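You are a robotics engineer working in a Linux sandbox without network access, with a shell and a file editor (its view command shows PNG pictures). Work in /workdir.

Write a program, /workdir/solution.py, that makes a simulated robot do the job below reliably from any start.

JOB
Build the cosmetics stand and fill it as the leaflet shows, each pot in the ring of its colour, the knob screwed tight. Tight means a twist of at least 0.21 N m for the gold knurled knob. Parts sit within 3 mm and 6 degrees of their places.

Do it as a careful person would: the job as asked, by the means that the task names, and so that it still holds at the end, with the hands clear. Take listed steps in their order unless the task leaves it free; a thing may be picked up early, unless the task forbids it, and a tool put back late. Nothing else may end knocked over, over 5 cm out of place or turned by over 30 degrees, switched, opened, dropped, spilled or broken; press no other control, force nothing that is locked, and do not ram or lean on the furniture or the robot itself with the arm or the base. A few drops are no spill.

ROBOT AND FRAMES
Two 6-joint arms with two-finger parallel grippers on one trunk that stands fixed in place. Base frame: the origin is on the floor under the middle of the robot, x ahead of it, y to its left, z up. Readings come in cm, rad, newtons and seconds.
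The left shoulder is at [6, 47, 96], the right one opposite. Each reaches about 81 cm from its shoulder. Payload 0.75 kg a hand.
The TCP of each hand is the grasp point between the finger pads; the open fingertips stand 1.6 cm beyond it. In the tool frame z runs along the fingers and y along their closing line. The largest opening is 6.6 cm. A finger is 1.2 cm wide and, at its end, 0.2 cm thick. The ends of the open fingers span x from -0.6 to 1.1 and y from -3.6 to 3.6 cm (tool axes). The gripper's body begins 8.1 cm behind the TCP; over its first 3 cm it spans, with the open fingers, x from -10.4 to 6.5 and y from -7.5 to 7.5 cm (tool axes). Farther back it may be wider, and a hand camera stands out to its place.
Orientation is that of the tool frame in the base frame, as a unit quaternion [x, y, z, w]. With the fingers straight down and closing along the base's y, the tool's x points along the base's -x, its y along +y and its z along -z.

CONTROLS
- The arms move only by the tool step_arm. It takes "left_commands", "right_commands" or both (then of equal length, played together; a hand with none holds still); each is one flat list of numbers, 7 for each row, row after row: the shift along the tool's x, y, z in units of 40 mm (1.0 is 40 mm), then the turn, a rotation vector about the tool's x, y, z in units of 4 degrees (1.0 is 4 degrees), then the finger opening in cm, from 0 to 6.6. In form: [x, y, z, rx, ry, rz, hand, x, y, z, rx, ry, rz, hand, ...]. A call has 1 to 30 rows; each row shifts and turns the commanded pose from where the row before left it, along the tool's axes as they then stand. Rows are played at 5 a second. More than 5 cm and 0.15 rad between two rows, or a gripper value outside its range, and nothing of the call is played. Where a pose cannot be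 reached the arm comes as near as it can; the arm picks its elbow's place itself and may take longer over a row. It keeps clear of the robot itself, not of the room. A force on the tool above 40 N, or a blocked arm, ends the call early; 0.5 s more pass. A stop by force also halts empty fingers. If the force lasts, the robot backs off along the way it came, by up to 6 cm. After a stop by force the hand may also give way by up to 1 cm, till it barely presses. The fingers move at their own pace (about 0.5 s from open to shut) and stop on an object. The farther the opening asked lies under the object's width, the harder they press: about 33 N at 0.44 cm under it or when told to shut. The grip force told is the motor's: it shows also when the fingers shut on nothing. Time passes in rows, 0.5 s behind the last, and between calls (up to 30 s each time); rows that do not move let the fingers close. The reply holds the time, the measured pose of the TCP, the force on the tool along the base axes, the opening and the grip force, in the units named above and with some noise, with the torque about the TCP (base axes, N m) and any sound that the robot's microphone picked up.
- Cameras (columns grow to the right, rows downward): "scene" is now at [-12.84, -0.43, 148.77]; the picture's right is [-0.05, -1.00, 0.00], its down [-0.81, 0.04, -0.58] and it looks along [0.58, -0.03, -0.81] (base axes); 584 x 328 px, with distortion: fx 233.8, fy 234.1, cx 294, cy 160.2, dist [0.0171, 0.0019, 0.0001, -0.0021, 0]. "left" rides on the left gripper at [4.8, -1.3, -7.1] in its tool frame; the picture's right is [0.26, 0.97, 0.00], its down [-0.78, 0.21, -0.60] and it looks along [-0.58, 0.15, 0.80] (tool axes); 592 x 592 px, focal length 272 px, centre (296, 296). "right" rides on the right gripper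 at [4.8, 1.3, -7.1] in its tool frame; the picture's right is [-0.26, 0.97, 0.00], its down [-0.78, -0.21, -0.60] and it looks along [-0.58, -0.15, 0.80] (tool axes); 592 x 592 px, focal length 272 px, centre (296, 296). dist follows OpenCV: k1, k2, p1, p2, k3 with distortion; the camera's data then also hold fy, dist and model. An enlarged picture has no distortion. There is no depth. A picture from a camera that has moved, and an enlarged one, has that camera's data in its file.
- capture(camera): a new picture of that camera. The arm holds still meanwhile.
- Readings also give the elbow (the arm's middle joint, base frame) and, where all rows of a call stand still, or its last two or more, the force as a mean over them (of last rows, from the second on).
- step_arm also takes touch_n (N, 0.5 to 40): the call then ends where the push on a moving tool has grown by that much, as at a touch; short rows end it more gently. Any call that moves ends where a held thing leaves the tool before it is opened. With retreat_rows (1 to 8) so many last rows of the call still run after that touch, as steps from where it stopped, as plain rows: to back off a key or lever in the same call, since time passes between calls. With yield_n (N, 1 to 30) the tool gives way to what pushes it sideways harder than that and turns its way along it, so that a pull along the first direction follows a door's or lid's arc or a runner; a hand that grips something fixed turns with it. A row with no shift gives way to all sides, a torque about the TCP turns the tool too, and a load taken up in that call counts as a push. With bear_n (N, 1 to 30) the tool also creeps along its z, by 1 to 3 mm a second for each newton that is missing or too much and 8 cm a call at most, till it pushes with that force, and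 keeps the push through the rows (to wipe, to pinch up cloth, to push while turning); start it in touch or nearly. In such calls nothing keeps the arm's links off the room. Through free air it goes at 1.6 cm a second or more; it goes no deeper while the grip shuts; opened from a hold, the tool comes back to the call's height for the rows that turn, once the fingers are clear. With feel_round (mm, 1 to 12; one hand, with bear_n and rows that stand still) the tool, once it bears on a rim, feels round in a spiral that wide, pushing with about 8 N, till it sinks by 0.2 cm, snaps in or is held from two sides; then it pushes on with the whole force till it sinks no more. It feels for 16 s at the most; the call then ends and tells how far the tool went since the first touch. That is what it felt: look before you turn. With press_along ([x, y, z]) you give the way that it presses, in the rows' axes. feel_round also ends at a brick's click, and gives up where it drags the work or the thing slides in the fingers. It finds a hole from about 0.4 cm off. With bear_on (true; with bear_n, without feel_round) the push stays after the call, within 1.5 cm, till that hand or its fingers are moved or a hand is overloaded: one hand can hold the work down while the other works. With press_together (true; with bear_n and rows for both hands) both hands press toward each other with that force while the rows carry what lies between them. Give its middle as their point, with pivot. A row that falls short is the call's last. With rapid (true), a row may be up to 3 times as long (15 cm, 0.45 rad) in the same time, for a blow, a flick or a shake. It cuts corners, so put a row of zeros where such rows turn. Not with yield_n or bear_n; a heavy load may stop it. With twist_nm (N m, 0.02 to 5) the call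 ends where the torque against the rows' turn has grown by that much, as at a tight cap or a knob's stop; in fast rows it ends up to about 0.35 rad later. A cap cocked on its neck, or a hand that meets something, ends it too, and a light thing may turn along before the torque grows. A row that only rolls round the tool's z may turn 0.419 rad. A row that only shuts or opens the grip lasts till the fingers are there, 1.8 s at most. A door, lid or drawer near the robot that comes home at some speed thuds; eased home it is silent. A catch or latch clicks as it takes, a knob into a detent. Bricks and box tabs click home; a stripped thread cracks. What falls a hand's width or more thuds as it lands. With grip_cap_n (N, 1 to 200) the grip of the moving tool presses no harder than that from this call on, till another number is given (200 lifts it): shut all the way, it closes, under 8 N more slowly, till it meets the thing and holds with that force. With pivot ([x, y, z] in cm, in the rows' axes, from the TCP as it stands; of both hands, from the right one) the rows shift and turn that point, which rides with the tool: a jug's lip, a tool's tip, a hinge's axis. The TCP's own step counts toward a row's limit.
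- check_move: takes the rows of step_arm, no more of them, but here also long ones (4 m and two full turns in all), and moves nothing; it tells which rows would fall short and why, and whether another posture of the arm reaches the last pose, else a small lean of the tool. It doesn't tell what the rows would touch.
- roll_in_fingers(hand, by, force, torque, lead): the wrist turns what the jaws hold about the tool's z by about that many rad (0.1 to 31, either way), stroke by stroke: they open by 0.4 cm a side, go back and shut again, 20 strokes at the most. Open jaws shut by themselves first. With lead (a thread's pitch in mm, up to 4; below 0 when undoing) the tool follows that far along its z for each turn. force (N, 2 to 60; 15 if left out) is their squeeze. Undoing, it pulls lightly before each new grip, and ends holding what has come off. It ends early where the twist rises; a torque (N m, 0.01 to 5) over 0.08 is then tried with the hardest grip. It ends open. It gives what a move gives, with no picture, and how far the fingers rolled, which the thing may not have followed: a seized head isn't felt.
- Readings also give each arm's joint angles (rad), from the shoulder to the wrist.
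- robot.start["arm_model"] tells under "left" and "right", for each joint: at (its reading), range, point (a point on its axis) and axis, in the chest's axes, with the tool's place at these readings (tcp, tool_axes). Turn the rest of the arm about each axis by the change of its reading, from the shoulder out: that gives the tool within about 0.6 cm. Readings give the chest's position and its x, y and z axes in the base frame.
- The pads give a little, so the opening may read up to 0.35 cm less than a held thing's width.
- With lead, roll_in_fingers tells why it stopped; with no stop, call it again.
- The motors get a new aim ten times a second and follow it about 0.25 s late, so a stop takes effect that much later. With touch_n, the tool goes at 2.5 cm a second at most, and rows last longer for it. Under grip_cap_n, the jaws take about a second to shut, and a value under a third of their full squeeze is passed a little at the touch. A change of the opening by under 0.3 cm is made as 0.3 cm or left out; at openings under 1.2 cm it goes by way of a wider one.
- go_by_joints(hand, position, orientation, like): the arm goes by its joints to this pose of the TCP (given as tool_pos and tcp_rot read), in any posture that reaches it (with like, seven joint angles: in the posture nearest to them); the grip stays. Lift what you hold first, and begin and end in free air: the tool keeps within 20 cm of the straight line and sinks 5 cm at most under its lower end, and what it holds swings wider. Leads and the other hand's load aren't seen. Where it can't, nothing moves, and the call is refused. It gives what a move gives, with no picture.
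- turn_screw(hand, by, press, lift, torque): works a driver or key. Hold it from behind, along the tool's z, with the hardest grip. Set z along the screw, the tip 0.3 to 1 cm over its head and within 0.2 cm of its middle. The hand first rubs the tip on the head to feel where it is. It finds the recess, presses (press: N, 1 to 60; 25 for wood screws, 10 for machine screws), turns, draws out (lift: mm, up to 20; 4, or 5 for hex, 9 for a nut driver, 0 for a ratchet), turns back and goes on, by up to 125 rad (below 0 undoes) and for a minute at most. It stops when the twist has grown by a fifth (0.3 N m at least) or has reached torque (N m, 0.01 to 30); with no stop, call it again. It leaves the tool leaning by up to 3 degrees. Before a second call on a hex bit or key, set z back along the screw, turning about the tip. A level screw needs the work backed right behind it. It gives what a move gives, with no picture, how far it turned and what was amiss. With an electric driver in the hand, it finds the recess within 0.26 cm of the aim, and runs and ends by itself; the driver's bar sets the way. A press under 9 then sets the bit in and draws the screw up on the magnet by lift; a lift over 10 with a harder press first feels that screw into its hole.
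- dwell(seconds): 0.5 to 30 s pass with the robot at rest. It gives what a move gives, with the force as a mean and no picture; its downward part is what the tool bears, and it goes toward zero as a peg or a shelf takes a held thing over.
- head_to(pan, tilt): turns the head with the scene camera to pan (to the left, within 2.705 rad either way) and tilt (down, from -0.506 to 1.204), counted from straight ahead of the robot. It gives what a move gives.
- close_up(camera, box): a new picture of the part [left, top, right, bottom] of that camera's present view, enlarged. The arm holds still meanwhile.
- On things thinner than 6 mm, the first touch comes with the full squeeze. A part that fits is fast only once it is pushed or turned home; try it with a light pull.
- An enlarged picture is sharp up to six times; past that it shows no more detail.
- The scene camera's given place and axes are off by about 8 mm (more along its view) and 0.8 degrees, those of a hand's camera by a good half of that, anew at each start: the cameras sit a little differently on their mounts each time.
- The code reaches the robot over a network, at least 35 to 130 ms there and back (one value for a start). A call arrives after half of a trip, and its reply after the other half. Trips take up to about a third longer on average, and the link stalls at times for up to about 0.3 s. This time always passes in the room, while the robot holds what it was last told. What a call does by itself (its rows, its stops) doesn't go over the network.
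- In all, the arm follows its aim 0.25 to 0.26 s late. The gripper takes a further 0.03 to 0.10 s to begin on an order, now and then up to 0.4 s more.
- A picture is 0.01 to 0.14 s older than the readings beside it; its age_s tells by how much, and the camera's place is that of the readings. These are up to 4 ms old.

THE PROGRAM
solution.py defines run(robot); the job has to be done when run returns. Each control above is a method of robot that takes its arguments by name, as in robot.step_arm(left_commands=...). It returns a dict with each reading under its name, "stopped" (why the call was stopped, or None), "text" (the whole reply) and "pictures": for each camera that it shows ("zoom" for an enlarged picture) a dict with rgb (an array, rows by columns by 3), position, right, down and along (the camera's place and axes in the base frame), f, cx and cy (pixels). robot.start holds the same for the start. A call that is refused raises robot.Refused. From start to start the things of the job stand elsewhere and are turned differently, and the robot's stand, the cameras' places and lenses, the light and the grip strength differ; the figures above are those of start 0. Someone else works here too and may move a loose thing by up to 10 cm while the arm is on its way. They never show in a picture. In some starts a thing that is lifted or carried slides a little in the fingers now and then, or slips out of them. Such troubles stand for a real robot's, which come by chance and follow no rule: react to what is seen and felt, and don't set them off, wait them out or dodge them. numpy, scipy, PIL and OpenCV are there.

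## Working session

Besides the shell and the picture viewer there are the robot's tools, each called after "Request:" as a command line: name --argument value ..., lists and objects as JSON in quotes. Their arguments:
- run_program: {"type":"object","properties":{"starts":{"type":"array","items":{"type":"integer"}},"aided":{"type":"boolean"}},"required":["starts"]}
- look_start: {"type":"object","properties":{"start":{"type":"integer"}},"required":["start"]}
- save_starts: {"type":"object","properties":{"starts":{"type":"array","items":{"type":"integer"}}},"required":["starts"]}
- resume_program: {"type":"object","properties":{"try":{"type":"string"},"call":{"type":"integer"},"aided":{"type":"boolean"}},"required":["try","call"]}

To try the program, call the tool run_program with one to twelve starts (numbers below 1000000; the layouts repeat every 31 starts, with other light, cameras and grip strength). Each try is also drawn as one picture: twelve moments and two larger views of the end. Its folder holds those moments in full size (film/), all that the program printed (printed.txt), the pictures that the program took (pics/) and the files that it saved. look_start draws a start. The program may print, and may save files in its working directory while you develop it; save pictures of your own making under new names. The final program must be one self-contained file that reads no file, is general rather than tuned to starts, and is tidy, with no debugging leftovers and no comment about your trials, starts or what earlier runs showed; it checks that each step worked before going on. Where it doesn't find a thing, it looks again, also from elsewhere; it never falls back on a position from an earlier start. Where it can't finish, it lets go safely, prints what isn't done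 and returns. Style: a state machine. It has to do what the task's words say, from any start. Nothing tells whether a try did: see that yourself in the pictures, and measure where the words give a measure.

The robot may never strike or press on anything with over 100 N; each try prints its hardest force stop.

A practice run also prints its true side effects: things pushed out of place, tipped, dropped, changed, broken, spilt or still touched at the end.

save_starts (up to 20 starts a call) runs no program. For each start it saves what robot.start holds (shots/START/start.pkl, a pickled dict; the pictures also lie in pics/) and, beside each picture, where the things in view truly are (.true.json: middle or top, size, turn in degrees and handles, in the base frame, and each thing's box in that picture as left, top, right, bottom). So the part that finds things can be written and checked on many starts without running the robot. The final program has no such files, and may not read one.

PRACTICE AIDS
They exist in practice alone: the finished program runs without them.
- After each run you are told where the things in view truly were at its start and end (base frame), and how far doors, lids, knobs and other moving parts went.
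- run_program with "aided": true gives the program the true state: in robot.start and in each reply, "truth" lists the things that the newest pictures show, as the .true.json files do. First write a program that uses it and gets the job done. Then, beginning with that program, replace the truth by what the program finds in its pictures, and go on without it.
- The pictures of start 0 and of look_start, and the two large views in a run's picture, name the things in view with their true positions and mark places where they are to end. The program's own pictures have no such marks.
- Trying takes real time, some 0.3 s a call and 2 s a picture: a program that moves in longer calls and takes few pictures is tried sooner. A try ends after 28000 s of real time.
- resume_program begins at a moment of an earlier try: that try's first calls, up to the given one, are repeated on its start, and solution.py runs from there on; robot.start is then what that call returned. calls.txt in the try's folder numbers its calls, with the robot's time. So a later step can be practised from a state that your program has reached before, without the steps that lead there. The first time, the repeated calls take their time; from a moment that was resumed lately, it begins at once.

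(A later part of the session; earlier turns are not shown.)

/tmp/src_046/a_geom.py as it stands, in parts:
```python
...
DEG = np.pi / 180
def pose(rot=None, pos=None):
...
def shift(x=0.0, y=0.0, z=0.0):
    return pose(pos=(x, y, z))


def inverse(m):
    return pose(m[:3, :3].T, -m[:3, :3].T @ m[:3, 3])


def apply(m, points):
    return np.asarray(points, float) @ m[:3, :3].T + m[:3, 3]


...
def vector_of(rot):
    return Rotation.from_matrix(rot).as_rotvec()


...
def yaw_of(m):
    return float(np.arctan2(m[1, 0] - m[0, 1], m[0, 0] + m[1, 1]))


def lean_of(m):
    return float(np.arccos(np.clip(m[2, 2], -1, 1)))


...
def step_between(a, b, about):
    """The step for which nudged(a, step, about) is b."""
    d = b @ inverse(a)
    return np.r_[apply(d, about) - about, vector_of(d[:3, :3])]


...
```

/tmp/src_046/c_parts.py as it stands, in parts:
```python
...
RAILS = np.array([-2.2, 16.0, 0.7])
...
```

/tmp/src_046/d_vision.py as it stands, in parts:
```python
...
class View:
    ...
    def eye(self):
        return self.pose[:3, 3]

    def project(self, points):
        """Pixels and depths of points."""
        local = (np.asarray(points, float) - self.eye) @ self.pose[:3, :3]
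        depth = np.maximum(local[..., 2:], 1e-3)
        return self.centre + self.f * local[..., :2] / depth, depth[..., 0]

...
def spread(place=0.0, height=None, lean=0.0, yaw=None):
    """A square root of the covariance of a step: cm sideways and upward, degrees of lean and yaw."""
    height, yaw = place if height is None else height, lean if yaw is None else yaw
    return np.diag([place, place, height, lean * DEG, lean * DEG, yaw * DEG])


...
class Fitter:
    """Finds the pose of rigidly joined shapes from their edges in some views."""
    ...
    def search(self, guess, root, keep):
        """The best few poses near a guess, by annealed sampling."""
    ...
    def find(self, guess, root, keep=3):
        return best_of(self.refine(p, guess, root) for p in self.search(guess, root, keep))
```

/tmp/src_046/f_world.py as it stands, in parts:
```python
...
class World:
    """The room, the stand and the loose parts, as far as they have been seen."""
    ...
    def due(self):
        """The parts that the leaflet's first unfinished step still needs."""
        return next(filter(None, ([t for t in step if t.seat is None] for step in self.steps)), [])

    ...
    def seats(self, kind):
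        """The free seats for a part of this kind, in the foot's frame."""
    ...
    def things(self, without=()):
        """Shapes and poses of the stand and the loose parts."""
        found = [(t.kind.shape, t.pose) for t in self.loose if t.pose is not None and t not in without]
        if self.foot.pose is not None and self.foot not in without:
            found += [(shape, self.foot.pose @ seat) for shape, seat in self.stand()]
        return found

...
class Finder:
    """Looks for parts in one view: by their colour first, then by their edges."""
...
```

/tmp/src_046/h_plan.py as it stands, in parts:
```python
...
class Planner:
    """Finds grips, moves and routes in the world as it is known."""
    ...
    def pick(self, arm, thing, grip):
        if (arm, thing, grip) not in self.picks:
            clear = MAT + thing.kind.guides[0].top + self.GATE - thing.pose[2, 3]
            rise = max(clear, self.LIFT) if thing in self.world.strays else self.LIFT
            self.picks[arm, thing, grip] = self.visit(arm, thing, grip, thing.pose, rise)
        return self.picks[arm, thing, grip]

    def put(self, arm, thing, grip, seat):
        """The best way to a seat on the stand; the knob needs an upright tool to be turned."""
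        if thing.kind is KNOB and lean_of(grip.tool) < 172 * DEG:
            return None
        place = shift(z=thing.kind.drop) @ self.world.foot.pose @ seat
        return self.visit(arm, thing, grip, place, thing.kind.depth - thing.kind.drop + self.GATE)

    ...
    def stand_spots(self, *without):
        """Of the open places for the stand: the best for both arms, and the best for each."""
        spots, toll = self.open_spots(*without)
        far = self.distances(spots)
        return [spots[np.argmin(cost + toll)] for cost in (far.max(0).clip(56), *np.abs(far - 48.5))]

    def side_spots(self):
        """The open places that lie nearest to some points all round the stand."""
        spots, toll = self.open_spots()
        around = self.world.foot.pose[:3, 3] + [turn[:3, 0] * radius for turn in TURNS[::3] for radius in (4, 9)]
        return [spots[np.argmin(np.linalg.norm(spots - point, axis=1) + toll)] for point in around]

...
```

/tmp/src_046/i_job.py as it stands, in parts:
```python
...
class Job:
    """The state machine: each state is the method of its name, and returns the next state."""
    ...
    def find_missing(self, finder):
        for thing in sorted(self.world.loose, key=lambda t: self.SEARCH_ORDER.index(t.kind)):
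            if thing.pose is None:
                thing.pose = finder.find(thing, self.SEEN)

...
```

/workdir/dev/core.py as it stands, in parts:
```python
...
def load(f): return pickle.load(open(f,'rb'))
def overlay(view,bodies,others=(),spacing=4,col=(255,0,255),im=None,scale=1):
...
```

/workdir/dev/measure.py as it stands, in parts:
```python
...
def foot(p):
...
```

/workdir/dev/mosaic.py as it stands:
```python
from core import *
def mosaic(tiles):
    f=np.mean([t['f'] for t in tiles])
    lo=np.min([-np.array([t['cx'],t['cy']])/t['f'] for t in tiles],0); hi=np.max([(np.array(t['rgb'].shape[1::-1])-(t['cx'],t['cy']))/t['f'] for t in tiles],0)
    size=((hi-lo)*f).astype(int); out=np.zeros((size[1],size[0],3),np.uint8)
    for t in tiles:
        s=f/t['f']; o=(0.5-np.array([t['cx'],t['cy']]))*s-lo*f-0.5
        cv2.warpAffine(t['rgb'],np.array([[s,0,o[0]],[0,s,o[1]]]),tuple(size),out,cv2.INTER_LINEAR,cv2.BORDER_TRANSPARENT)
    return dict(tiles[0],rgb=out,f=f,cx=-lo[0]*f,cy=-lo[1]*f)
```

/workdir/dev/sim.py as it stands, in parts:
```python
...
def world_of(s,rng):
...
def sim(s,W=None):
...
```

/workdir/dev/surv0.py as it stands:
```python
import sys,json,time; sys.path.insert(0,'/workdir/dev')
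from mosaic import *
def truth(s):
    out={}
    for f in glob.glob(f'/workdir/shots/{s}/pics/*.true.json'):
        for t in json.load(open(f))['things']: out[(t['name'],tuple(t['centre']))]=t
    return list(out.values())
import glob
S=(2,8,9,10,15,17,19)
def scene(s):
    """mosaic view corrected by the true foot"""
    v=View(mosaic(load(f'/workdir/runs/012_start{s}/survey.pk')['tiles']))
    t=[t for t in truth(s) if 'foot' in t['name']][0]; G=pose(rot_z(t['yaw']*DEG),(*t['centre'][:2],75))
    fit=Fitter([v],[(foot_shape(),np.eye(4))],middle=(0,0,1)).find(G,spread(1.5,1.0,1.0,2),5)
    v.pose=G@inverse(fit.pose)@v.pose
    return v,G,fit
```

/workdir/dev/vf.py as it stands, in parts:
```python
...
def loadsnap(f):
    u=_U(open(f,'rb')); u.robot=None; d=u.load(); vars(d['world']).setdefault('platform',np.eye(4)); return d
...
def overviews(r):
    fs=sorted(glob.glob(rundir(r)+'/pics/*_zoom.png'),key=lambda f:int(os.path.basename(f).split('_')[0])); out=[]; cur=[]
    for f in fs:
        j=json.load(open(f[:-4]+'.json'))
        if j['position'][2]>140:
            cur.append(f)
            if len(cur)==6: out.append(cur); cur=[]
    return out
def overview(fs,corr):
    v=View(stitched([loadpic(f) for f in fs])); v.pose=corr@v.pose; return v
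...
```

```bash
cd /workdir/dev; ls ../runs/047_start42/snap | grep -E "^09[3-9]"; cat > q30.py <<'EOF'
import vf,sim,sys,os,glob
from core import *
f=sorted(glob.glob('/workdir/runs/047_start42/snap/09[3-9]*_CHOOSE.pk'))[0]; print(f)
j=vf.loadsnap(f); W=j['world']; A=j['arms']
print('foot',W.foot.pose[:3,3].round(1),'mat',W.mat[:3,3].round(1),yaw_of(W.mat)/DEG,[a.base[:3,3].round(1) for a in A])
for t in W.loose: print(t.kind.name,None if t.pose is None else (t.pose[:3,3].round(1),lean_of(t.pose)/DEG))
P=Planner(W,A); w=W.due()[0]
for g in w.kind.grips:
    for a in A:
        pk=P.pick(a,w,g); pt=P.put(a,w,g,W.seats(w.kind)[0])
        print(a.side,round(180-lean_of(g.tool)/DEG),'pick',pk and round(pk.cost,1),'put',pt and round(pt.cost,1))
print('spots',[s.round(1) for s in P.stand_spots()]); print('side',[s.round(1) for s in P.side_spots()])
EOF
python3 q30.py
```

```text
0935_INSERT.pk
0942_RELEASE.pk
0946_SURVEY.pk
0953_CHOOSE.pk
0953_RECOVER.pk
0955_SURVEY.pk
0961_CHOOSE.pk
0961_RECOVER.pk
0963_SURVEY.pk
0969_CHOOSE.pk
0969_RECOVER.pk
0971_SURVEY.pk
0977_CHOOSE.pk
0977_RECOVER.pk
0979_SURVEY.pk
0985_SEARCH.pk
0987_CHOOSE.pk
0987_RECOVER.pk
0989_SURVEY.pk
0996_SEARCH.pk
0998_CHOOSE.pk
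0998_RECOVER.pk
/workdir/runs/047_start42/snap/0953_CHOOSE.pk
foot [41.8  0.7 75.1] mat [48.6  3.5 75. ] 0.2020464348303604 [array([ 3., 48., 96.]), array([  4.2, -45.5,  96.1])]
washer (array([47.5, 18.1, 75. ]), 0.005962026083044297)
knob (array([42.7, 18.3, 75. ]), 0.003258232015990988)
left 20 pick None put 2.0
right 20 pick None put 1.8
left 10 pick None put None
right 10 pick None put None
left 30 pick None put 1.5
right 30 pick None put 1.6
left 40 pick None put 1.7
right 40 pick None put 1.8
spots [array([39.6,  1.9, 75. ]), array([39.6,  4.9, 75. ]), array([ 41.2, -14.6,  75. ])]
side [array([45.6,  0.4, 75. ]), array([50.1,  0.5, 75. ]), array([44.1,  3.4, 75. ]), array([48.6,  5. , 75. ]), array([41.1,  4.9, 75. ]), array([41.1,  4.9, 75. ]), array([39.6,  3.4, 75. ]), array([39.6,  4.9, 75. ]), array([39.6,  0.4, 75. ]), array([39.6,  0.4, 75. ]), array([39.7, -2.6, 75. ]), array([39.7, -5.6, 75. ]), array([41.2, -2.6, 75. ]), array([41.2, -8.6, 75. ]), array([44.2, -2.6, 75. ]), array([45.7, -2.6, 75. ])]
```

View /workdir/runs/047_start42/film.png

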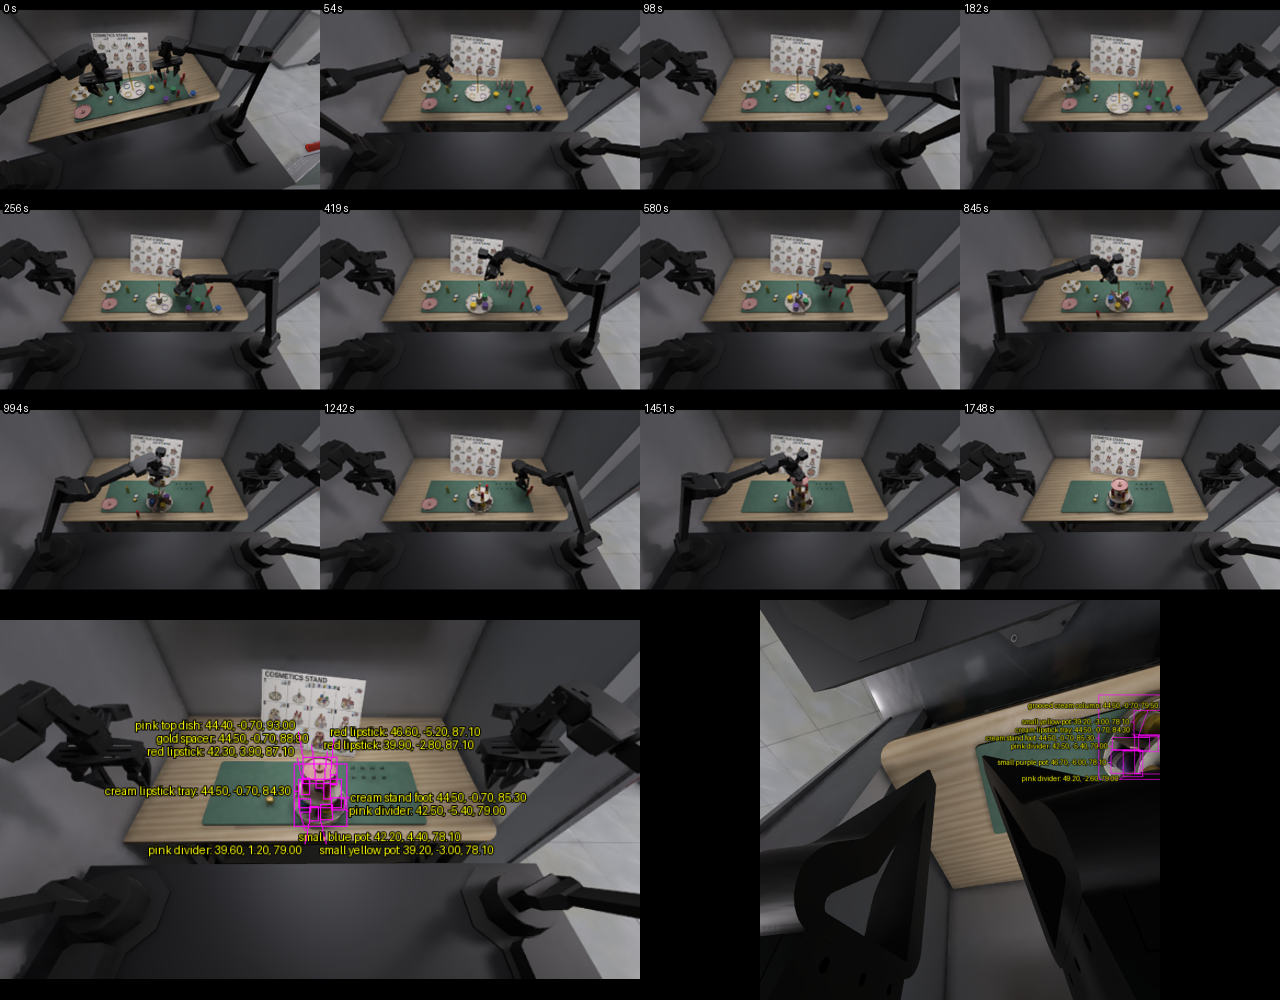

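```bash
cd /workdir/dev; cat > q31.py <<'EOF'
import vf,sim,sys,os,glob
from core import *
last=None
for f in sorted(glob.glob('/workdir/runs/%s/snap/*_CHOOSE.pk'%sys.argv[1])):
    j=vf.loadsnap(f); W=j['world']
    s=[None if t.pose is None else t.pose[:3,3].round(1).tolist() for t in W.parts if t.kind.name in sys.argv[2:] and t.seat is None]
    if s!=last: print(os.path.basename(f),s,'rails',(W.mat@shift(*RAILS))[:3,3].round(1))
    last=s
EOF
python3 q31.py 047_start42 washer knob; python3 q31.py 047_start42 lipstick; sed -n 288,302p ../src/f_world.py; cat vf.py
```

```text
0073_CHOOSE.pk [[47.5, 18.1, 75.0], [42.7, 18.3, 75.0]] rails [46.4 19.4 75.7]
0961_CHOOSE.pk [[69.3, -10.8, 74.0], [42.7, 18.3, 75.0]] rails [46.4 19.4 75.7]
0969_CHOOSE.pk [[73.9, 10.8, 74.0], [42.7, 18.3, 75.0]] rails [46.4 19.4 75.7]
0977_CHOOSE.pk [[69.0, -12.7, 74.0], [42.7, 18.3, 75.0]] rails [46.4 19.4 75.7]
0987_CHOOSE.pk [[47.2, 17.8, 75.0], [42.7, 18.3, 75.0]] rails [46.4 19.4 75.7]
0998_CHOOSE.pk [[47.2, 17.7, 75.0], [42.7, 18.3, 75.0]] rails [46.4 19.4 75.7]
1009_CHOOSE.pk [[47.2, 17.8, 75.0], [42.7, 18.3, 75.0]] rails [46.4 19.4 75.7]
1020_CHOOSE.pk [[47.2, 17.7, 75.0], [42.7, 18.3, 75.0]] rails [46.4 19.4 75.7]
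1042_CHOOSE.pk [[47.2, 17.8, 75.0], [42.7, 18.3, 75.0]] rails [46.4 19.4 75.7]
1053_CHOOSE.pk [[47.2, 17.7, 75.0], [42.7, 18.3, 75.0]] rails [46.4 19.4 75.7]
1075_CHOOSE.pk [[47.1, 17.8, 75.0], [42.7, 18.3, 75.0]] rails [46.4 19.4 75.7]
0073_CHOOSE.pk [[47.3, -20.9, 75.0], None, None, None] rails [46.4 19.4 75.7]
0546_CHOOSE.pk [[30.3, 14.6, 74.0], None, None, None] rails [46.4 19.4 75.7]
0738_CHOOSE.pk [[36.0, -28.3, 75.0], [52.7, -39.7, 74.0], [48.4, -36.8, 74.0]] rails [46.4 19.4 75.7]
0742_CHOOSE.pk [[36.0, -28.3, 75.0], [52.7, -39.7, 74.0], [51.8, -38.2, 74.0]] rails [46.4 19.4 75.7]
0784_CHOOSE.pk [[48.5, -37.2, 74.0], [52.4, -39.3, 74.0]] rails [46.4 19.4 75.7]
0787_CHOOSE.pk [[48.5, -37.2, 74.0], [51.7, -38.1, 74.1]] rails [46.4 19.4 75.7]
0790_CHOOSE.pk [[47.0, -34.4, 75.0], [51.7, -38.1, 74.1]] rails [46.4 19.4 75.7]
0825_CHOOSE.pk [[51.8, -37.0, 74.0]] rails [46.4 19.4 75.7]
0865_CHOOSE.pk [] rails [46.4 19.4 75.7]
        """The pose of a part that was known, or None if the view shows that it has gone."""
        fit = self.fitter(thing).find(thing.pose, spread(0.3, 0.05, 0.5, 2), 1)
        if fit.count < 15:
            return thing.pose
        if fit.match * min(1.0, 0.3 + self.coloured(thing, fit.pose)[0]) < 0.9 * least:
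            return None
        return thing.pose if apart(thing.pose, fit.pose)[0] < 0.7 else fit.pose

    def stand(self, least):
        """The stand's pose: the known one if the view agrees with it, else the best one round about, or None."""
        foot, known, fitter = self.world.foot, self.world.foot.pose, self.fitter(self.world.foot)
        fit = fitter.find(known, spread(0.6, 0.2, 0.3, 5))
        if fit.match < self.SURE:
            pan = Fitter([self.view], [(pan_shape(), np.eye(4))], fitter.others)
            spot = best_of(pan.find(shift(x, y) @ known, spread(1.2, 0.2, 0.3, 0), 1)
"""vf.py RUN fit numbers... -> v/a.png overlays ('raw' flag: no overlay)"""
import sys,os,glob; sys.path.insert(0,'/workdir/dev')
import core; from core import *
exec(open('/workdir/dev/hooks.py').read().split('_log=open')[0])
def rundir(r): return glob.glob('/workdir/runs/%s*'%r)[0]
def loadfit(r,n):
    d=_U(open(rundir(r)+'/fits/%03d.pk'%n,'rb')).load(); vs=[]
    for png,f,c,P,tool in d['views']:
        v=view_of(cv2.imdecode(png,1),f,c,P); v.tool=tool; vs.append(v)
    d['views']=vs; d['screen']=(Shape(Linkage(1 if d['side']=='left' else -1,(0,0,96)).fingers(d['width'])),vs[0].tool); return d
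def loadsnap(f):
    u=_U(open(f,'rb')); u.robot=None; d=u.load(); vars(d['world']).setdefault('platform',np.eye(4)); return d
import json
def loadpic(f):
    j=json.load(open(f[:-4]+'.json')); j['rgb']=cv2.imread(f)[...,::-1].copy(); return j
def overviews(r):
    fs=sorted(glob.glob(rundir(r)+'/pics/*_zoom.png'),key=lambda f:int(os.path.basename(f).split('_')[0])); out=[]; cur=[]
    for f in fs:
        j=json.load(open(f[:-4]+'.json'))
        if j['position'][2]>140:
            cur.append(f)
            if len(cur)==6: out.append(cur); cur=[]
    return out
def overview(fs,corr):
    v=View(stitched([loadpic(f) for f in fs])); v.pose=corr@v.pose; return v
if __name__=='__main__':
    ims=[]; args=sys.argv[2:]; raw='raw' in args; last='z' in args; g=[float(a[1:]) for a in args if a[0]=='g']
    for n in map(int,[a for a in args if a.isdigit()]):
        d=loadfit(sys.argv[1],n)
        for v in d['views'][-1:] if last else d['views']:
            im=(255*(v.rgb/255.)**(g[0] if g else .6)).astype(np.uint8)
            if not raw: im=overlay(v,[(s,d['pose']@m) for s,m in d['bodies']],d['others']+[d['screen']],7,im=im)
            ims.append(label(im,'%d %s %.2f'%(n,d['name'],d['match'] or 0)))
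    sheet(ims,'/workdir/v/a.png',3 if len(ims)>4 or len(ims)==3 else 2,w=520 if len(ims)>4 else None)
```

```bash
cd /workdir/dev; cat > q32.py <<'EOF'
import vf,sys,os,glob
from core import *
r=sys.argv[1]
f=sorted(glob.glob('/workdir/runs/%s/snap/*_SURVEY.pk'%r))[0]; j=vf.loadsnap(f); W=j['world']
ov=vf.overviews(r); v=vf.overview(ov[1],j['head'].correction)
fd=Finder(W,v); Finder.log=[]
Job.find_missing(type('J',(),dict(world=W,SEARCH_ORDER=Job.SEARCH_ORDER,SEEN=Job.SEEN)),fd)
for l in Finder.log:
    if l[0] in sys.argv[2:]: print(l[:4],l[4][:3,3].round(2))
print([(t.kind.name,None if t.pose is None else t.pose[:3,3].round(1).tolist()) for t in W.parts])
im=overlay(v,W.things(),[],4)
cv2.imwrite('/workdir/v/a.png',cv2.resize((255*(v.rgb/255.)**.7).astype(np.uint8),None,fx=.8,fy=.8)[...,::-1])
u=v.project(np.array([46.4,19.4,75.7]))[0].astype(int); print(u,v.rgb.shape)
c=lambda im:cv2.resize(im[u[1]-50:u[1]+50,u[0]-60:u[0]+60],None,fx=5,fy=5,interpolation=cv2.INTER_CUBIC)
cv2.imwrite('/workdir/v/b.png',np.hstack([c(v.rgb),c(im)])[...,::-1])
EOF
python3 q32.py 047_start42 washer lipstick; cat ../shots/11/pics/*scene*.true.json | python3 -c "
import json,sys
for t in json.load(sys.stdin):
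    if any(k in t['name'] for k in ('washer','lipstick','knob','divider')): print(t['name'],t['centre'])"
```

```text
('lipstick', False, np.float64(0.43), 0.52) [ 36.2  -26.85  75.  ]
('lipstick', False, np.float64(0.51), 0.65) [ 47.28 -20.89  75.  ]
('lipstick', False, np.float64(0.42), 0.48) [ 47.11 -33.37  75.  ]
('lipstick', False, np.float64(0.32), 0.6) [ 47.94 -33.8   74.  ]
('lipstick', False, np.float64(0.42), 0.48) [ 47.11 -33.37  75.  ]
('lipstick', False, np.float64(0.44), 0.58) [ 51.53 -36.77  74.  ]
('lipstick', False, np.float64(0.28), 0.58) [ 36.87 -27.23  74.  ]
('lipstick', False, np.float64(0.26), 0.53) [ 50.59 -36.21  75.  ]
('lipstick', False, np.float64(0.43), 0.52) [ 36.2  -26.85  75.  ]
('lipstick', False, np.float64(0.51), 0.65) [ 47.28 -20.89  75.  ]
('lipstick', False, np.float64(0.44), 0.58) [ 51.53 -36.77  74.  ]
('lipstick', False, np.float64(0.26), 0.53) [ 50.59 -36.21  75.  ]
('lipstick', True, np.float64(0.39), 0.54) [ 34.46 -25.84  76.02]
('lipstick', True, np.float64(0.31), 0.47) [ 45.29 -32.29  75.96]
('lipstick', True, np.float64(0.31), 0.48) [ 49.46 -35.55  74.96]
('lipstick', True, np.float64(0.17), 0.32) [ 49.12 -34.43  76.04]
('lipstick', True, np.float64(0.38), 0.55) [ 34.48 -25.91  75.99]
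('lipstick', True, np.float64(0.35), 0.62) [ 46.01 -20.35  76.  ]
('lipstick', True, np.float64(0.14), 0.28) [ 45.9  -21.53  75.99]
('lipstick', True, np.float64(0.11), 0.25) [ 49.32 -37.02  74.95]
('lipstick', True, np.float64(0.14), 0.32) [ 33.88 -27.84  75.99]
('lipstick', True, np.float64(0.13), 0.3) [ 48.43 -37.08  75.97]
('lipstick', True, np.float64(0.2), 0.44) [ 55.57 -23.96  75.96]
('lipstick', True, np.float64(0.34), 0.6) [ 51.53 -36.78  75.  ]
('lipstick', True, np.float64(0.04), 0.19) [ 43.39 -28.78  75.98]
('lipstick', True, np.float64(0.16), 0.31) [ 45.17 -19.51  75.98]
('lipstick', True, np.float64(0.24), 0.51) [ 59.78 -41.51  74.91]
('lipstick', True, np.float64(0.14), 0.26) [ 45.52 -20.96  76.04]
('lipstick', True, np.float64(0.12), 0.28) [ 44.77 -33.92  75.99]
('lipstick', True, np.float64(0.15), 0.34) [ 50.43 -38.7   74.9 ]
('lipstick', False, np.float64(0.43), 0.52) [ 36.2  -26.85  75.  ]
('lipstick', False, np.float64(0.42), 0.48) [ 47.11 -33.37  75.  ]
('lipstick', False, np.float64(0.32), 0.6) [ 47.94 -33.8   74.  ]
('lipstick', False, np.float64(0.44), 0.5) [ 47.1  -33.37  75.  ]
('lipstick', False, np.float64(0.44), 0.58) [ 51.53 -36.77  74.  ]
('lipstick', False, np.float64(0.28), 0.58) [ 36.87 -27.23  74.  ]
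('lipstick', False, np.float64(0.27), 0.54) [ 50.58 -36.21  75.  ]
('lipstick', False, np.float64(0.43), 0.52) [ 36.2  -26.85  75.  ]
('lipstick', False, np.float64(0.43), 0.56) [ 51.54 -36.77  74.  ]
('lipstick', False, np.float64(0.26), 0.53) [ 50.59 -36.21  75.  ]
('lipstick', False, np.float64(0.02), 0.25) [ 48.17 -21.39  75.  ]
('lipstick', False, np.float64(0.63), 0.79) [ 47.26 -20.81  75.  ]
('lipstick', False, np.float64(0.27), 0.46) [ 46.7  -20.57  75.  ]
('lipstick', True, np.float64(0.38), 0.53) [ 34.46 -25.84  76.02]
('lipstick', True, np.float64(0.31), 0.47) [ 45.29 -32.29  75.96]
('lipstick', True, np.float64(0.17), 0.32) [ 50.04 -34.95  75.03]
('lipstick', True, np.float64(0.17), 0.32) [ 49.11 -34.44  76.04]
('lipstick', True, np.float64(0.38), 0.55) [ 34.45 -25.95  75.99]
('lipstick', True, np.float64(0.11), 0.25) [ 49.31 -37.02  74.95]
('lipstick', True, np.float64(0.12), 0.27) [ 48.4  -36.49  75.95]
('lipstick', True, np.float64(0.32), 0.48) [ 50.05 -35.92  74.97]
('lipstick', True, np.float64(0.34), 0.6) [ 51.53 -36.78  75.  ]
('lipstick', True, np.float64(0.14), 0.31) [ 33.88 -27.79  75.99]
('lipstick', True, np.float64(0.04), 0.2) [ 43.38 -28.88  75.98]
('lipstick', True, np.float64(0.23), 0.51) [ 59.76 -41.51  74.91]
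('lipstick', True, np.float64(0.12), 0.28) [ 44.76 -33.92  75.99]
('lipstick', True, np.float64(0.12), 0.25) [ 49.17 -37.45  74.95]
('lipstick', True, np.float64(0.14), 0.3) [ 50.65 -38.52  74.99]
('lipstick', True, np.float64(0.08), 0.24) [ 50.66 -32.46  75.  ]
('lipstick', True, np.float64(0.08), 0.23) [ 49.68 -31.92  75.99]
('lipstick', True, np.float64(0.07), 0.2) [ 51.39 -37.32  75.99]
('lipstick', False, np.float64(0.43), 0.52) [ 36.2  -26.85  75.  ]
('lipstick', False, np.float64(0.42), 0.48) [ 47.11 -33.37  75.  ]
('lipstick', False, np.float64(0.32), 0.6) [ 47.94 -33.8   74.  ]
('lipstick', False, np.float64(0.44), 0.5) [ 47.1  -33.37  75.  ]
('lipstick', False, np.float64(0.44), 0.58) [ 51.53 -36.77  74.  ]
('lipstick', False, np.float64(0.28), 0.58) [ 36.87 -27.23  74.  ]
('lipstick', False, np.float64(0.27), 0.54) [ 50.58 -36.21  75.  ]
('lipstick', False, np.float64(0.43), 0.52) [ 36.2  -26.85  75.  ]
('lipstick', False, np.float64(0.43), 0.56) [ 51.54 -36.77  74.  ]
('lipstick', False, np.float64(0.26), 0.53) [ 50.59 -36.21  75.  ]
('lipstick', False, np.float64(0.02), 0.25) [ 48.17 -21.39  75.  ]
('lipstick', False, np.float64(0.63), 0.79) [ 47.26 -20.81  75.  ]
('lipstick', False, np.float64(0.27), 0.46) [ 46.7  -20.57  75.  ]
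('lipstick', True, np.float64(0.38), 0.53) [ 34.46 -25.84  76.02]
('lipstick', True, np.float64(0.31), 0.47) [ 45.29 -32.29  75.96]
('lipstick', True, np.float64(0.17), 0.32) [ 50.04 -34.95  75.03]
('lipstick', True, np.float64(0.17), 0.32) [ 49.11 -34.44  76.04]
('lipstick', True, np.float64(0.38), 0.55) [ 34.45 -25.95  75.99]
('lipstick', True, np.float64(0.11), 0.25) [ 49.31 -37.02  74.95]
('lipstick', True, np.float64(0.12), 0.27) [ 48.4  -36.49  75.95]
('lipstick', True, np.float64(0.32), 0.48) [ 50.05 -35.92  74.97]
('lipstick', True, np.float64(0.34), 0.6) [ 51.53 -36.78  75.  ]
('lipstick', True, np.float64(0.14), 0.31) [ 33.88 -27.79  75.99]
('lipstick', True, np.float64(0.04), 0.2) [ 43.38 -28.88  75.98]
('lipstick', True, np.float64(0.23), 0.51) [ 59.76 -41.51  74.91]
('lipstick', True, np.float64(0.12), 0.28) [ 44.76 -33.92  75.99]
('lipstick', True, np.float64(0.12), 0.25) [ 49.17 -37.45  74.95]
('lipstick', True, np.float64(0.14), 0.3) [ 50.65 -38.52  74.99]
('lipstick', True, np.float64(0.08), 0.24) [ 50.66 -32.46  75.  ]
('lipstick', True, np.float64(0.08), 0.23) [ 49.68 -31.92  75.99]
('lipstick', True, np.float64(0.07), 0.2) [ 51.39 -37.32  75.99]
('lipstick', False, np.float64(0.43), 0.52) [ 36.2  -26.85  75.  ]
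('lipstick', False, np.float64(0.42), 0.48) [ 47.11 -33.37  75.  ]
('lipstick', False, np.float64(0.32), 0.6) [ 47.94 -33.8   74.  ]
('lipstick', False, np.float64(0.44), 0.5) [ 47.1  -33.37  75.  ]
('lipstick', False, np.float64(0.44), 0.58) [ 51.53 -36.77  74.  ]
('lipstick', False, np.float64(0.28), 0.58) [ 36.87 -27.23  74.  ]
('lipstick', False, np.float64(0.27), 0.54) [ 50.58 -36.21  75.  ]
('lipstick', False, np.float64(0.43), 0.52) [ 36.2  -26.85  75.  ]
('lipstick', False, np.float64(0.43), 0.56) [ 51.54 -36.77  74.  ]
('lipstick', False, np.float64(0.26), 0.53) [ 50.59 -36.21  75.  ]
('lipstick', False, np.float64(0.02), 0.25) [ 48.17 -21.39  75.  ]
('lipstick', False, np.float64(0.63), 0.79) [ 47.26 -20.81  75.  ]
('lipstick', False, np.float64(0.27), 0.46) [ 46.7  -20.57  75.  ]
('lipstick', True, np.float64(0.38), 0.53) [ 34.46 -25.84  76.02]
('lipstick', True, np.float64(0.31), 0.47) [ 45.29 -32.29  75.96]
('lipstick', True, np.float64(0.17), 0.32) [ 50.04 -34.95  75.03]
('lipstick', True, np.float64(0.17), 0.32) [ 49.11 -34.44  76.04]
('lipstick', True, np.float64(0.38), 0.55) [ 34.45 -25.95  75.99]
('lipstick', True, np.float64(0.11), 0.25) [ 49.31 -37.02  74.95]
('lipstick', True, np.float64(0.12), 0.27) [ 48.4  -36.49  75.95]
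('lipstick', True, np.float64(0.32), 0.48) [ 50.05 -35.92  74.97]
('lipstick', True, np.float64(0.34), 0.6) [ 51.53 -36.78  75.  ]
('lipstick', True, np.float64(0.14), 0.31) [ 33.88 -27.79  75.99]
('lipstick', True, np.float64(0.04), 0.2) [ 43.38 -28.88  75.98]
('lipstick', True, np.float64(0.23), 0.51) [ 59.76 -41.51  74.91]
('lipstick', True, np.float64(0.12), 0.28) [ 44.76 -33.92  75.99]
('lipstick', True, np.float64(0.12), 0.25) [ 49.17 -37.45  74.95]
('lipstick', True, np.float64(0.14), 0.3) [ 50.65 -38.52  74.99]
('lipstick', True, np.float64(0.08), 0.24) [ 50.66 -32.46  75.  ]
('lipstick', True, np.float64(0.08), 0.23) [ 49.68 -31.92  75.99]
('lipstick', True, np.float64(0.07), 0.2) [ 51.39 -37.32  75.99]
('washer', False, np.float64(0.15), 0.38) [46.3 19.4 75.7]
('washer', False, 0.79, 0.79) [47.51 18.1  75.  ]
[('column', [57.1, 24.5, 75.0]), ('blue pot', [35.3, -37.1, 74.5]), ('purple pot', [34.8, -18.1, 75.0]), ('green pot', [41.8, -25.3, 75.0]), ('yellow pot', [46.8, -10.9, 75.0]), ('divider', [57.2, -12.2, 75.0]), ('divider', [57.2, -16.1, 75.0]), ('divider', [57.2, -20.0, 75.0]), ('divider', [57.2, -23.9, 75.0]), ('tray', [56.7, 38.2, 75.0]), ('lipstick', [47.3, -20.9, 75.0]), ('lipstick', None), ('lipstick', None), ('lipstick', None), ('spacer', [50.8, 24.3, 75.0]), ('dish', [40.0, 35.7, 75.0]), ('washer', [47.5, 18.1, 75.0]), ('knob', [42.7, 18.3, 75.0])]
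[660 305] (620, 1698, 3)Traceback (most recent call last):
  File "<string>", line 4, in <module>
    if any(k in t['name'] for k in ('washer','lipstick','knob','divider')): print(t['name'],t['centre'])
       ~~~^^^^^^^^^^^^^^^^^^^^^^^^^^^^^^^^^^^^^^^^^^^^^^^^^^^^^^^^^^^^^^^^
  File "<string>", line 4, in <genexpr>
    if any(k in t['name'] for k in ('washer','lipstick','knob','divider')): print(t['name'],t['centre'])
                ~^^^^^^^^
TypeError: string indices must be integers, not 'str'
```

View /workdir/v/b.png

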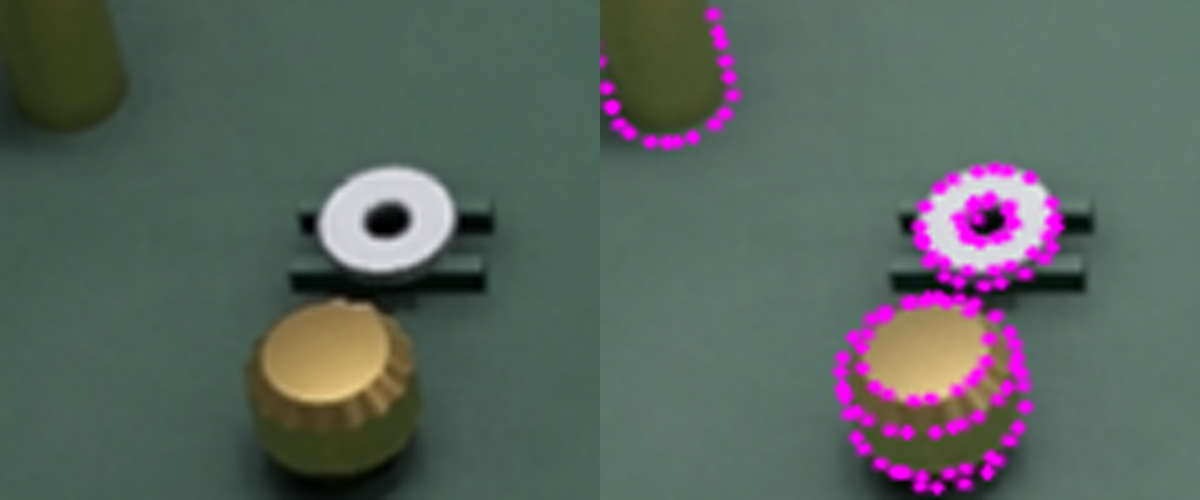

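```bash
cd /workdir/dev; cat > q33.py <<'EOF'
from surv0 import *
import sim
for s in range(31):
    W=sim.world_of(s,np.random.default_rng(0)); T=truth(s)
    o=[]
    for n in ('washer','knob'):
        t=[t for t in T if t['name'].endswith(n)]
        o.append(apply(inverse(W.mat),t[0]['centre']).round(1).tolist() if t else None)
    print(s,*o,end=' | ')
EOF
python3 q33.py
```

```text
0 None None | 1 None None | 2 None None | 3 None None | 4 None None | 5 None None | 6 None None | 7 None None | 8 None None | 9 None None | 10 None None | 11 None None | 12 None None | 13 None None | 14 None None | 15 None None | 16 None None | 17 None None | 18 None None | 19 None None | 20 None None | 21 None None | 22 None None | 23 None None | 24 None None | 25 None None | 26 None None | 27 None None | 28 None None | 29 None None | 30 None None | 
```

```bash
cd /workdir/dev; cat > q33.py <<'EOF'
import vf,sys,os,glob,re
from core import *
seen={}
for d in sorted(glob.glob('/workdir/runs/0*_start*')):
    fs=sorted(glob.glob(d+'/snap/*_CHOOSE.pk'))
    if not fs or int(os.path.basename(fs[0])[:4])>120: continue
    try: j=vf.loadsnap(fs[0])
    except Exception as e: continue
    W=j['world']; s=int(re.search(r'start(\d+)',d).group(1))
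    w=[t for t in W.parts if t.kind.name=='washer'][0]; dv=[t for t in W.parts if t.kind.name=='divider' and t.pose is not None]
    loc=lambda t:None if t.pose is None else apply(inverse(W.mat),t.pose[:3,3]).round(1).tolist()
    seen.setdefault(s%31,[]).append((s,loc(w),loc(dv[0]) if dv else None))
for k in sorted(seen): print(k,seen[k][-2:])
EOF
python3 q33.py 2>&1 | tail -40
```

```text
0 [(0, [-2.0, 16.0, 0.7], [8.6, -27.0, -0.0]), (0, [-1.9, 16.0, 0.7], [8.5, -27.0, -0.0])]
1 [(1, [-2.0, 16.1, 0.7], [8.5, -15.0, -0.0])]
2 [(2, [-2.0, 16.0, 0.7], [8.5, -15.0, -0.0]), (33, [-2.0, 16.0, 0.7], [8.5, -15.0, -0.0])]
3 [(3, [-2.6, 16.0, 0.7], [8.1, -15.0, -0.0]), (34, [-2.6, 16.0, 0.7], [8.1, -15.0, -0.0])]
4 [(4, [-2.0, 16.0, 0.7], [8.5, -15.0, -0.0]), (35, [-2.0, 16.0, 0.7], [8.5, -15.0, -0.0])]
5 [(36, [-1.9, 16.0, 0.7], [8.5, -15.0, -0.0])]
6 [(37, [-2.0, 16.0, 0.7], [8.5, -15.0, -0.0])]
7 [(38, [-2.0, 16.0, 0.7], [8.6, -15.0, -0.0])]
8 [(39, [-1.9, 16.0, 0.7], [8.5, -15.0, -0.0])]
9 [(40, [-2.0, 16.0, 0.7], [8.5, -15.0, -0.0])]
10 [(41, [-1.9, 16.0, 0.7], [8.5, -15.0, -0.0])]
11 [(42, [-1.1, 14.6, -0.0], [8.5, -15.7, -0.0])]
12 [(43, [-2.0, 16.0, 0.7], [8.5, -15.0, -0.0])]
14 [(45, [-2.0, 16.0, 0.7], [8.5, -15.0, -0.0])]
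15 [(46, [-2.0, 16.0, 0.7], [8.5, -15.0, -0.0])]
16 [(47, [-2.0, 16.0, 0.7], [8.5, -15.0, -0.0])]
20 [(20, [-1.9, 16.0, 0.7], [8.5, -15.0, -0.0])]
21 [(21, [-2.0, 16.0, 0.7], [8.5, -15.0, -0.0])]
22 [(22, [-2.0, 16.0, 0.7], [8.5, -15.0, -0.0])]
23 [(23, [-2.0, 16.0, 0.7], [8.5, -15.0, -0.0]), (54, [-2.0, 16.0, 0.7], [8.5, -15.0, -0.0])]
24 [(24, [-2.0, 16.1, 0.7], [8.5, -15.0, -0.0])]
25 [(25, [-2.0, 16.0, 0.7], [8.6, -15.1, -0.0])]
26 [(26, [-2.0, 16.0, 0.7], [8.5, -15.0, -0.0])]
27 [(27, [-1.9, 16.2, 0.7], [8.6, -14.9, -0.0])]
28 [(28, [-2.0, 16.0, 0.7], [8.5, -15.0, -0.0])]
29 [(29, [-2.0, 16.0, 0.7], [8.5, -15.0, -0.0])]
30 [(30, [-2.0, 16.0, 0.7], [8.5, -15.0, -0.0])]
```

```bash
cd /workdir/dev; cat > q34.py <<'EOF'
import vf,sys,os,glob
from core import *
r=sys.argv[1]
f=sorted(glob.glob('/workdir/runs/%s/snap/*_CHOOSE.pk'%r))[0]; j=vf.loadsnap(f); W=j['world']
ov=vf.overviews(r); v=vf.overview(ov[1],j['head'].correction); C=j['head'].correction
print('corr at foot',step_between(np.eye(4),C,W.foot.pose[:3,3]).round(3), vector_of(C[:3,:3])/DEG)
im=overlay(v,W.things()+[(World.MAT_SHAPE,W.mat)],[],6)
cv2.imwrite('/workdir/v/a.png',im[...,::-1])
fit=Fitter([v],[(World.MAT_SHAPE,np.eye(4))]).find(W.mat,spread(1.5,1.5,1.5,2)); print(fit.match,step_between(W.mat,fit.pose,W.mat[:3,3]).round(3))
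fit=Fitter([v],[(World.MAT_SHAPE,np.eye(4))]).find(W.mat,spread(1,0,0,2)); print(fit.match,step_between(W.mat,fit.pose,W.mat[:3,3]).round(3))
EOF
python3 q34.py 047_start42; cat ../src/d_vision.py
```

```text
corr at foot [-0.446 -0.001  0.614 -0.006 -0.018 -0.001] [-0.31903798 -1.04553358 -0.06861894]
0.836475293820852 [ 1.347 -0.602 -1.203  0.001  0.004 -0.   ]
0.7594184352867185 [-0.028 -0.003  0.     0.     0.     0.001]


# ------------------------------------------------------------------ pictures

def camera_pose(picture):
    axes = np.array([picture["right"], picture["down"], picture["along"]]).T
    return pose(Rotation.from_matrix(axes).as_matrix(), picture["position"])


def stitched(tiles):
    """One picture out of enlarged ones that were taken from the same place."""
    f = np.mean([t["f"] for t in tiles])
    centres = [np.array([t["cx"], t["cy"]]) for t in tiles]
    low = np.min([-c / t["f"] for t, c in zip(tiles, centres)], 0)
    high = np.max([(t["rgb"].shape[1::-1] - c) / t["f"] for t, c in zip(tiles, centres)], 0)
    size = ((high - low) * f).astype(int)
    rgb = np.zeros((size[1], size[0], 3), np.uint8)
    for t, c in zip(tiles, centres):
        scale = f / t["f"]
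        warp = np.c_[np.eye(2) * scale, (0.5 - c) * scale - low * f - 0.5]
        cv2.warpAffine(np.asarray(t["rgb"], np.uint8), warp, size.tolist(), rgb, cv2.INTER_LINEAR, cv2.BORDER_TRANSPARENT)
    return dict(tiles[0], rgb=rgb, f=f, cx=-low[0] * f, cy=-low[1] * f)


class View:
    """One picture without distortion, and the pose of its camera (z along the view)."""

    BINS = 8

    def __init__(self, picture):
        self.f, self.centre = picture["f"], np.array([picture["cx"], picture["cy"]]) - 0.5
        self.rgb = np.ascontiguousarray(picture["rgb"], np.uint8)
        self.pose = camera_pose(picture)
        self.size = np.array(self.rgb.shape[1::-1])
        tone = (np.arange(256, dtype=np.float32) / 255 + 0.01) ** 0.65 * 255
        self.tone = cv2.GaussianBlur(tone[self.rgb], (0, 0), 0.9)
        gx = cv2.Sobel(self.tone, cv2.CV_32F, 1, 0) / 8
        gy = cv2.Sobel(self.tone, cv2.CV_32F, 0, 1) / 8
        xx, yy, xy = (gx * gx).sum(2), (gy * gy).sum(2), (gx * gy).sum(2)
        self.slope = np.sqrt((xx + yy + np.hypot(xx - yy, 2 * xy)) / 2)
        self.facing = np.arctan2(2 * xy, xx - yy) / 2
        self.grain = float(np.clip(np.percentile(self.slope[::3, ::3], 35), 0.5, 3.0))
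        self._gaps = None

    @property
    def eye(self):
        return self.pose[:3, 3]

    def project(self, points):
        """Pixels and depths of points."""
        local = (np.asarray(points, float) - self.eye) @ self.pose[:3, :3]
        depth = np.maximum(local[..., 2:], 1e-3)
        return self.centre + self.f * local[..., :2] / depth, depth[..., 0]

    def shows(self, pixels, border=2):
        return ((pixels >= border) & (pixels <= self.size - 1 - border)).all(-1)

    def ground(self, pixels, height):
        """Where the rays through these pixels meet a level plane."""
        flat = (np.asarray(pixels, float) - self.centre) / self.f
        rays = np.concatenate([flat, np.ones_like(flat[..., :1])], -1) @ self.pose[:3, :3].T
        return self.eye + rays * (height - self.eye[2]) / rays[..., 2:]

    def sample(self, image, points):
        """The values of an image of this view where it shows a table of points; 0 outside it."""
        at = self.project(points)[0].clip(-9999, 9999).astype(np.float32)
        return cv2.remap(image, at[..., 0], at[..., 1], cv2.INTER_LINEAR)

    def gaps(self):
        """For each edge direction, every pixel's distance from the next edge of that direction."""
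        if self._gaps is None:
            rows, cols = np.indices(self.slope.shape, np.float32)
            dx, dy = np.cos(self.facing), np.sin(self.facing)
            ridge = self.slope > 2.2 * self.grain + 0.6
            for s in (1, -1):
                ridge &= self.slope >= cv2.remap(self.slope, cols + s * dx, rows + s * dy, cv2.INTER_LINEAR)
            _, labels, stats, _ = cv2.connectedComponentsWithStats(ridge.astype(np.uint8))
            ridge &= stats[labels, cv2.CC_STAT_AREA] >= 6
            maps = []
            for b in range(self.BINS):
                alike = np.abs(wrap(self.facing - b * np.pi / self.BINS, np.pi)) < 0.33
                maps.append(cv2.distanceTransform((~(ridge & alike)).astype(np.uint8), cv2.DIST_L2, 3))
            self._gaps = np.minimum(maps, 200)
        return self._gaps

    def crossings(self, pixels, normals, reach):
        """Edges met along each normal: their offsets in pixels and their weights (0 where there is none)."""
        steps = np.arange(-reach - 2, reach + 3)
        tangents = normals[:, ::-1] * (1, -1)
        profile = 0
        for along in (-1.5, 0, 1.5):
            at = ((pixels + along * tangents)[:, None] + steps[:, None] * normals[:, None]).astype(np.float32)
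            profile = profile + cv2.remap(self.tone, at[..., 0], at[..., 1], cv2.INTER_LINEAR,
                                          borderMode=cv2.BORDER_REPLICATE) / 3
        slope = np.linalg.norm(profile[:, 2:] - profile[:, :-2], axis=2) / 2
        before, here, after = slope[:, :-2], slope[:, 1:-1], slope[:, 2:]
        peak = (here >= before) & (here > after) & (here > 1.5 * self.grain + 0.4)
        offsets = steps[2:-2] + np.clip((after - before) / (2 * (2 * here - before - after) + 1e-6), -0.5, 0.5)
        return offsets, np.where(peak, here ** 2 / (here ** 2 + (3 * self.grain + 1) ** 2), 0)


def hidden(points, eye, bodies, skin):
    """Which points the bodies (shapes with their poses) hide from eye."""
    out = np.zeros(len(points), bool)
    if len(points):
        middle = points.mean(0)
        ray, size = middle - eye, np.linalg.norm(points - middle, axis=1).max()
        for shape, place in bodies:
            to_body = apply(place, shape.bounds.mean(0)) - eye
            aside = norm(to_body - ray * min(max(to_body @ ray / (ray @ ray), 0), 1))
            if aside < size + norm(shape.bounds[1] - shape.bounds[0]) / 2:
                back = inverse(place)
                out[~out] = shape.hides(apply(back, points[~out]), apply(back, eye), skin)
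    return out


def visible_edges(view, bodies, others, spacing):
    """Points and tangents of the edges of bodies that the view can show, some spacing pixels apart."""
    found = []
    for shape, place in bodies:
        rows = shape.edges(apply(inverse(place), view.eye))
        points, tangents = apply(place, rows[:, :3]), rows[:, 3:] @ place[:3, :3].T
        pixels, depth = view.project(points)
        length = np.linalg.norm(view.project(points + tangents * Shape.PITCH)[0] - pixels, axis=1)
        keep = view.shows(pixels) & (depth > 1) & ((np.arange(len(rows)) * 0.618034) % 1 < length / spacing)
        found.append(np.c_[points, tangents][keep])
    found = np.concatenate(found)
    for group, skin in ((bodies, Shape.SKIN), (others, -0.05)):
        found = found[~hidden(found[:, :3], view.eye, group, skin)]
    return found[:, :3], found[:, 3:]


def image_motion(view, points, tangents, about):
    """Pixels, edge normals, and how the pixels move with a step of the body (see nudged)."""
    pixels, depth = view.project(points)
    flat = (pixels - view.centre) / view.f
    axes = view.pose[:3, :3].T
    by_shift = (axes[:2] - flat[..., None] * axes[2]) * (view.f / depth)[:, None, None]
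    along = (by_shift * tangents[:, None]).sum(2)
    normals = along[:, ::-1] * (1, -1) / (np.linalg.norm(along, axis=1, keepdims=True) + 1e-9)
    return pixels, normals, np.concatenate([by_shift, np.cross((points - about)[:, None], by_shift)], 2)


def spread(place=0.0, height=None, lean=0.0, yaw=None):
    """A square root of the covariance of a step: cm sideways and upward, degrees of lean and yaw."""
    height, yaw = place if height is None else height, lean if yaw is None else yaw
    return np.diag([place, place, height, lean * DEG, lean * DEG, yaw * DEG])


@dataclass
class Fit:
    pose: np.ndarray
    match: float          # share of the visible edges that the pictures show
    count: int            # number of edge points that could be seen
    doubt: np.ndarray     # standard error of the step at the body's middle


def best_of(fits):
    return max(fits, key=lambda fit: fit.match)


class Fitter:
    """Finds the pose of rigidly joined shapes from their edges in some views."""

    def __init__(self, views, bodies, others=(), middle=(0, 0, 0)):
        self.views, self.bodies, self.others, self.middle = views, bodies, list(others), middle
        self.rng = np.random.default_rng(0)

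    def edges(self, view, place, spacing):
        return visible_edges(view, [(s, place @ m) for s, m in self.bodies], self.others, spacing)

    def search(self, guess, root, keep):
        """The best few poses near a guess, by annealed sampling."""
        about = apply(guess, self.middle)
        tables = []
        for view in self.views:
            points, tangents = self.edges(view, guess, 5)
            pick = self.rng.permutation(len(points))[:260 // len(self.views)]
            if len(pick) > 5:
                pixels, normals, motion = image_motion(view, points[pick], tangents[pick], about)
                bins = np.round(np.arctan2(normals[:, 1], normals[:, 0]) / np.pi * View.BINS).astype(int)
                tables.append((view, pixels, (motion @ root).astype(np.float32), bins % View.BINS))
        if not tables:
            return [guess]
        size = root.shape[1]
        cloud = self.rng.normal(size=(2500, size)).astype(np.float32)
        stiff = sum(np.einsum("nij,nik->jk", m, m) / len(m) for _, _, m, _ in tables) / len(tables)
        blur = np.sqrt(np.trace(stiff)) / 4
        for _ in range(9):
            blur = max(blur, 1.2)
            score = -0.004 * (cloud ** 2).sum(1)
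            for view, pixels, motion, bins in tables:
                at = np.rint(pixels[..., None] + motion @ cloud.T).astype(int)
                gap = view.gaps()[bins[:, None], at[:, 1].clip(0, view.size[1] - 1),
                                  at[:, 0].clip(0, view.size[0] - 1)]
                score += (1 / (1 + (gap / blur) ** 2)).mean(0) / len(tables)
            cloud = cloud[np.argsort(-score)[:70]]
            if blur <= 1.2:
                break
            scatter = np.linalg.cholesky(np.linalg.inv(stiff / (1.3 * blur) ** 2 + 4 * np.eye(size)))
            noise = self.rng.normal(size=(1050, size)) @ scatter.T
            cloud = np.r_[cloud, np.tile(cloud, (15, 1)) + noise].astype(np.float32)
            blur *= 0.62
        best = []
        for c in cloud:
            if len(best) < keep and all((c - b) @ stiff @ (c - b) > 9 for b in best):
                best.append(c)
        return [nudged(guess, root @ b, about) for b in best]

    def refine(self, place, guess, root, widths=(5.0, 3.0, 1.8, 1.0)):
        """Robust least squares on the edge offsets, with the guess and its spread as a prior."""
        about = apply(guess, self.middle)
        z = np.linalg.lstsq(root, step_between(guess, place, about), rcond=None)[0]
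        match, count, system = 0.0, 0, np.eye(len(z))
        for width in widths:
            place = nudged(guess, root @ z, about)
            reach, rows, offsets, weights = int(2 * width + 2), [], [], []
            for view in self.views:
                points, tangents = self.edges(view, place, 5)
                if len(points):
                    pixels, normals, motion = image_motion(view, points, tangents, apply(place, self.middle))
                    o, w = view.crossings(pixels, normals, reach)
                    rows.append((motion * normals[..., None]).sum(1) @ root)
                    offsets.append(o)
                    weights.append(w)
            if not rows:
                break
            rows, offsets, weights = np.concatenate(rows), np.concatenate(offsets), np.concatenate(weights)
            index, change = np.arange(len(rows)), np.zeros(len(z))
            for _ in range(5):
                miss = offsets - (rows @ change)[:, None]
                pull = weights / (1 + (miss / width) ** 2) ** 2
                best = pull.argmax(1)
                w = pull[index, best] / (2.5 * width) ** 2
                system = rows.T @ (rows * w[:, None]) + np.eye(len(z))
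                change = np.linalg.solve(system, rows.T @ (w * offsets[index, best]) - z)
            z = z + change
            miss = offsets - (rows @ change)[:, None]
            match, count = float((np.sqrt(weights) * np.exp(-(miss / 1.5) ** 4)).max(1).mean()), len(rows)
        doubt = np.sqrt(np.diag(root @ np.linalg.solve(system, root.T)))
        return Fit(nudged(guess, root @ z, about), match, count, doubt)

    def find(self, guess, root, keep=3):
        return best_of(self.refine(p, guess, root) for p in self.search(guess, root, keep))
```

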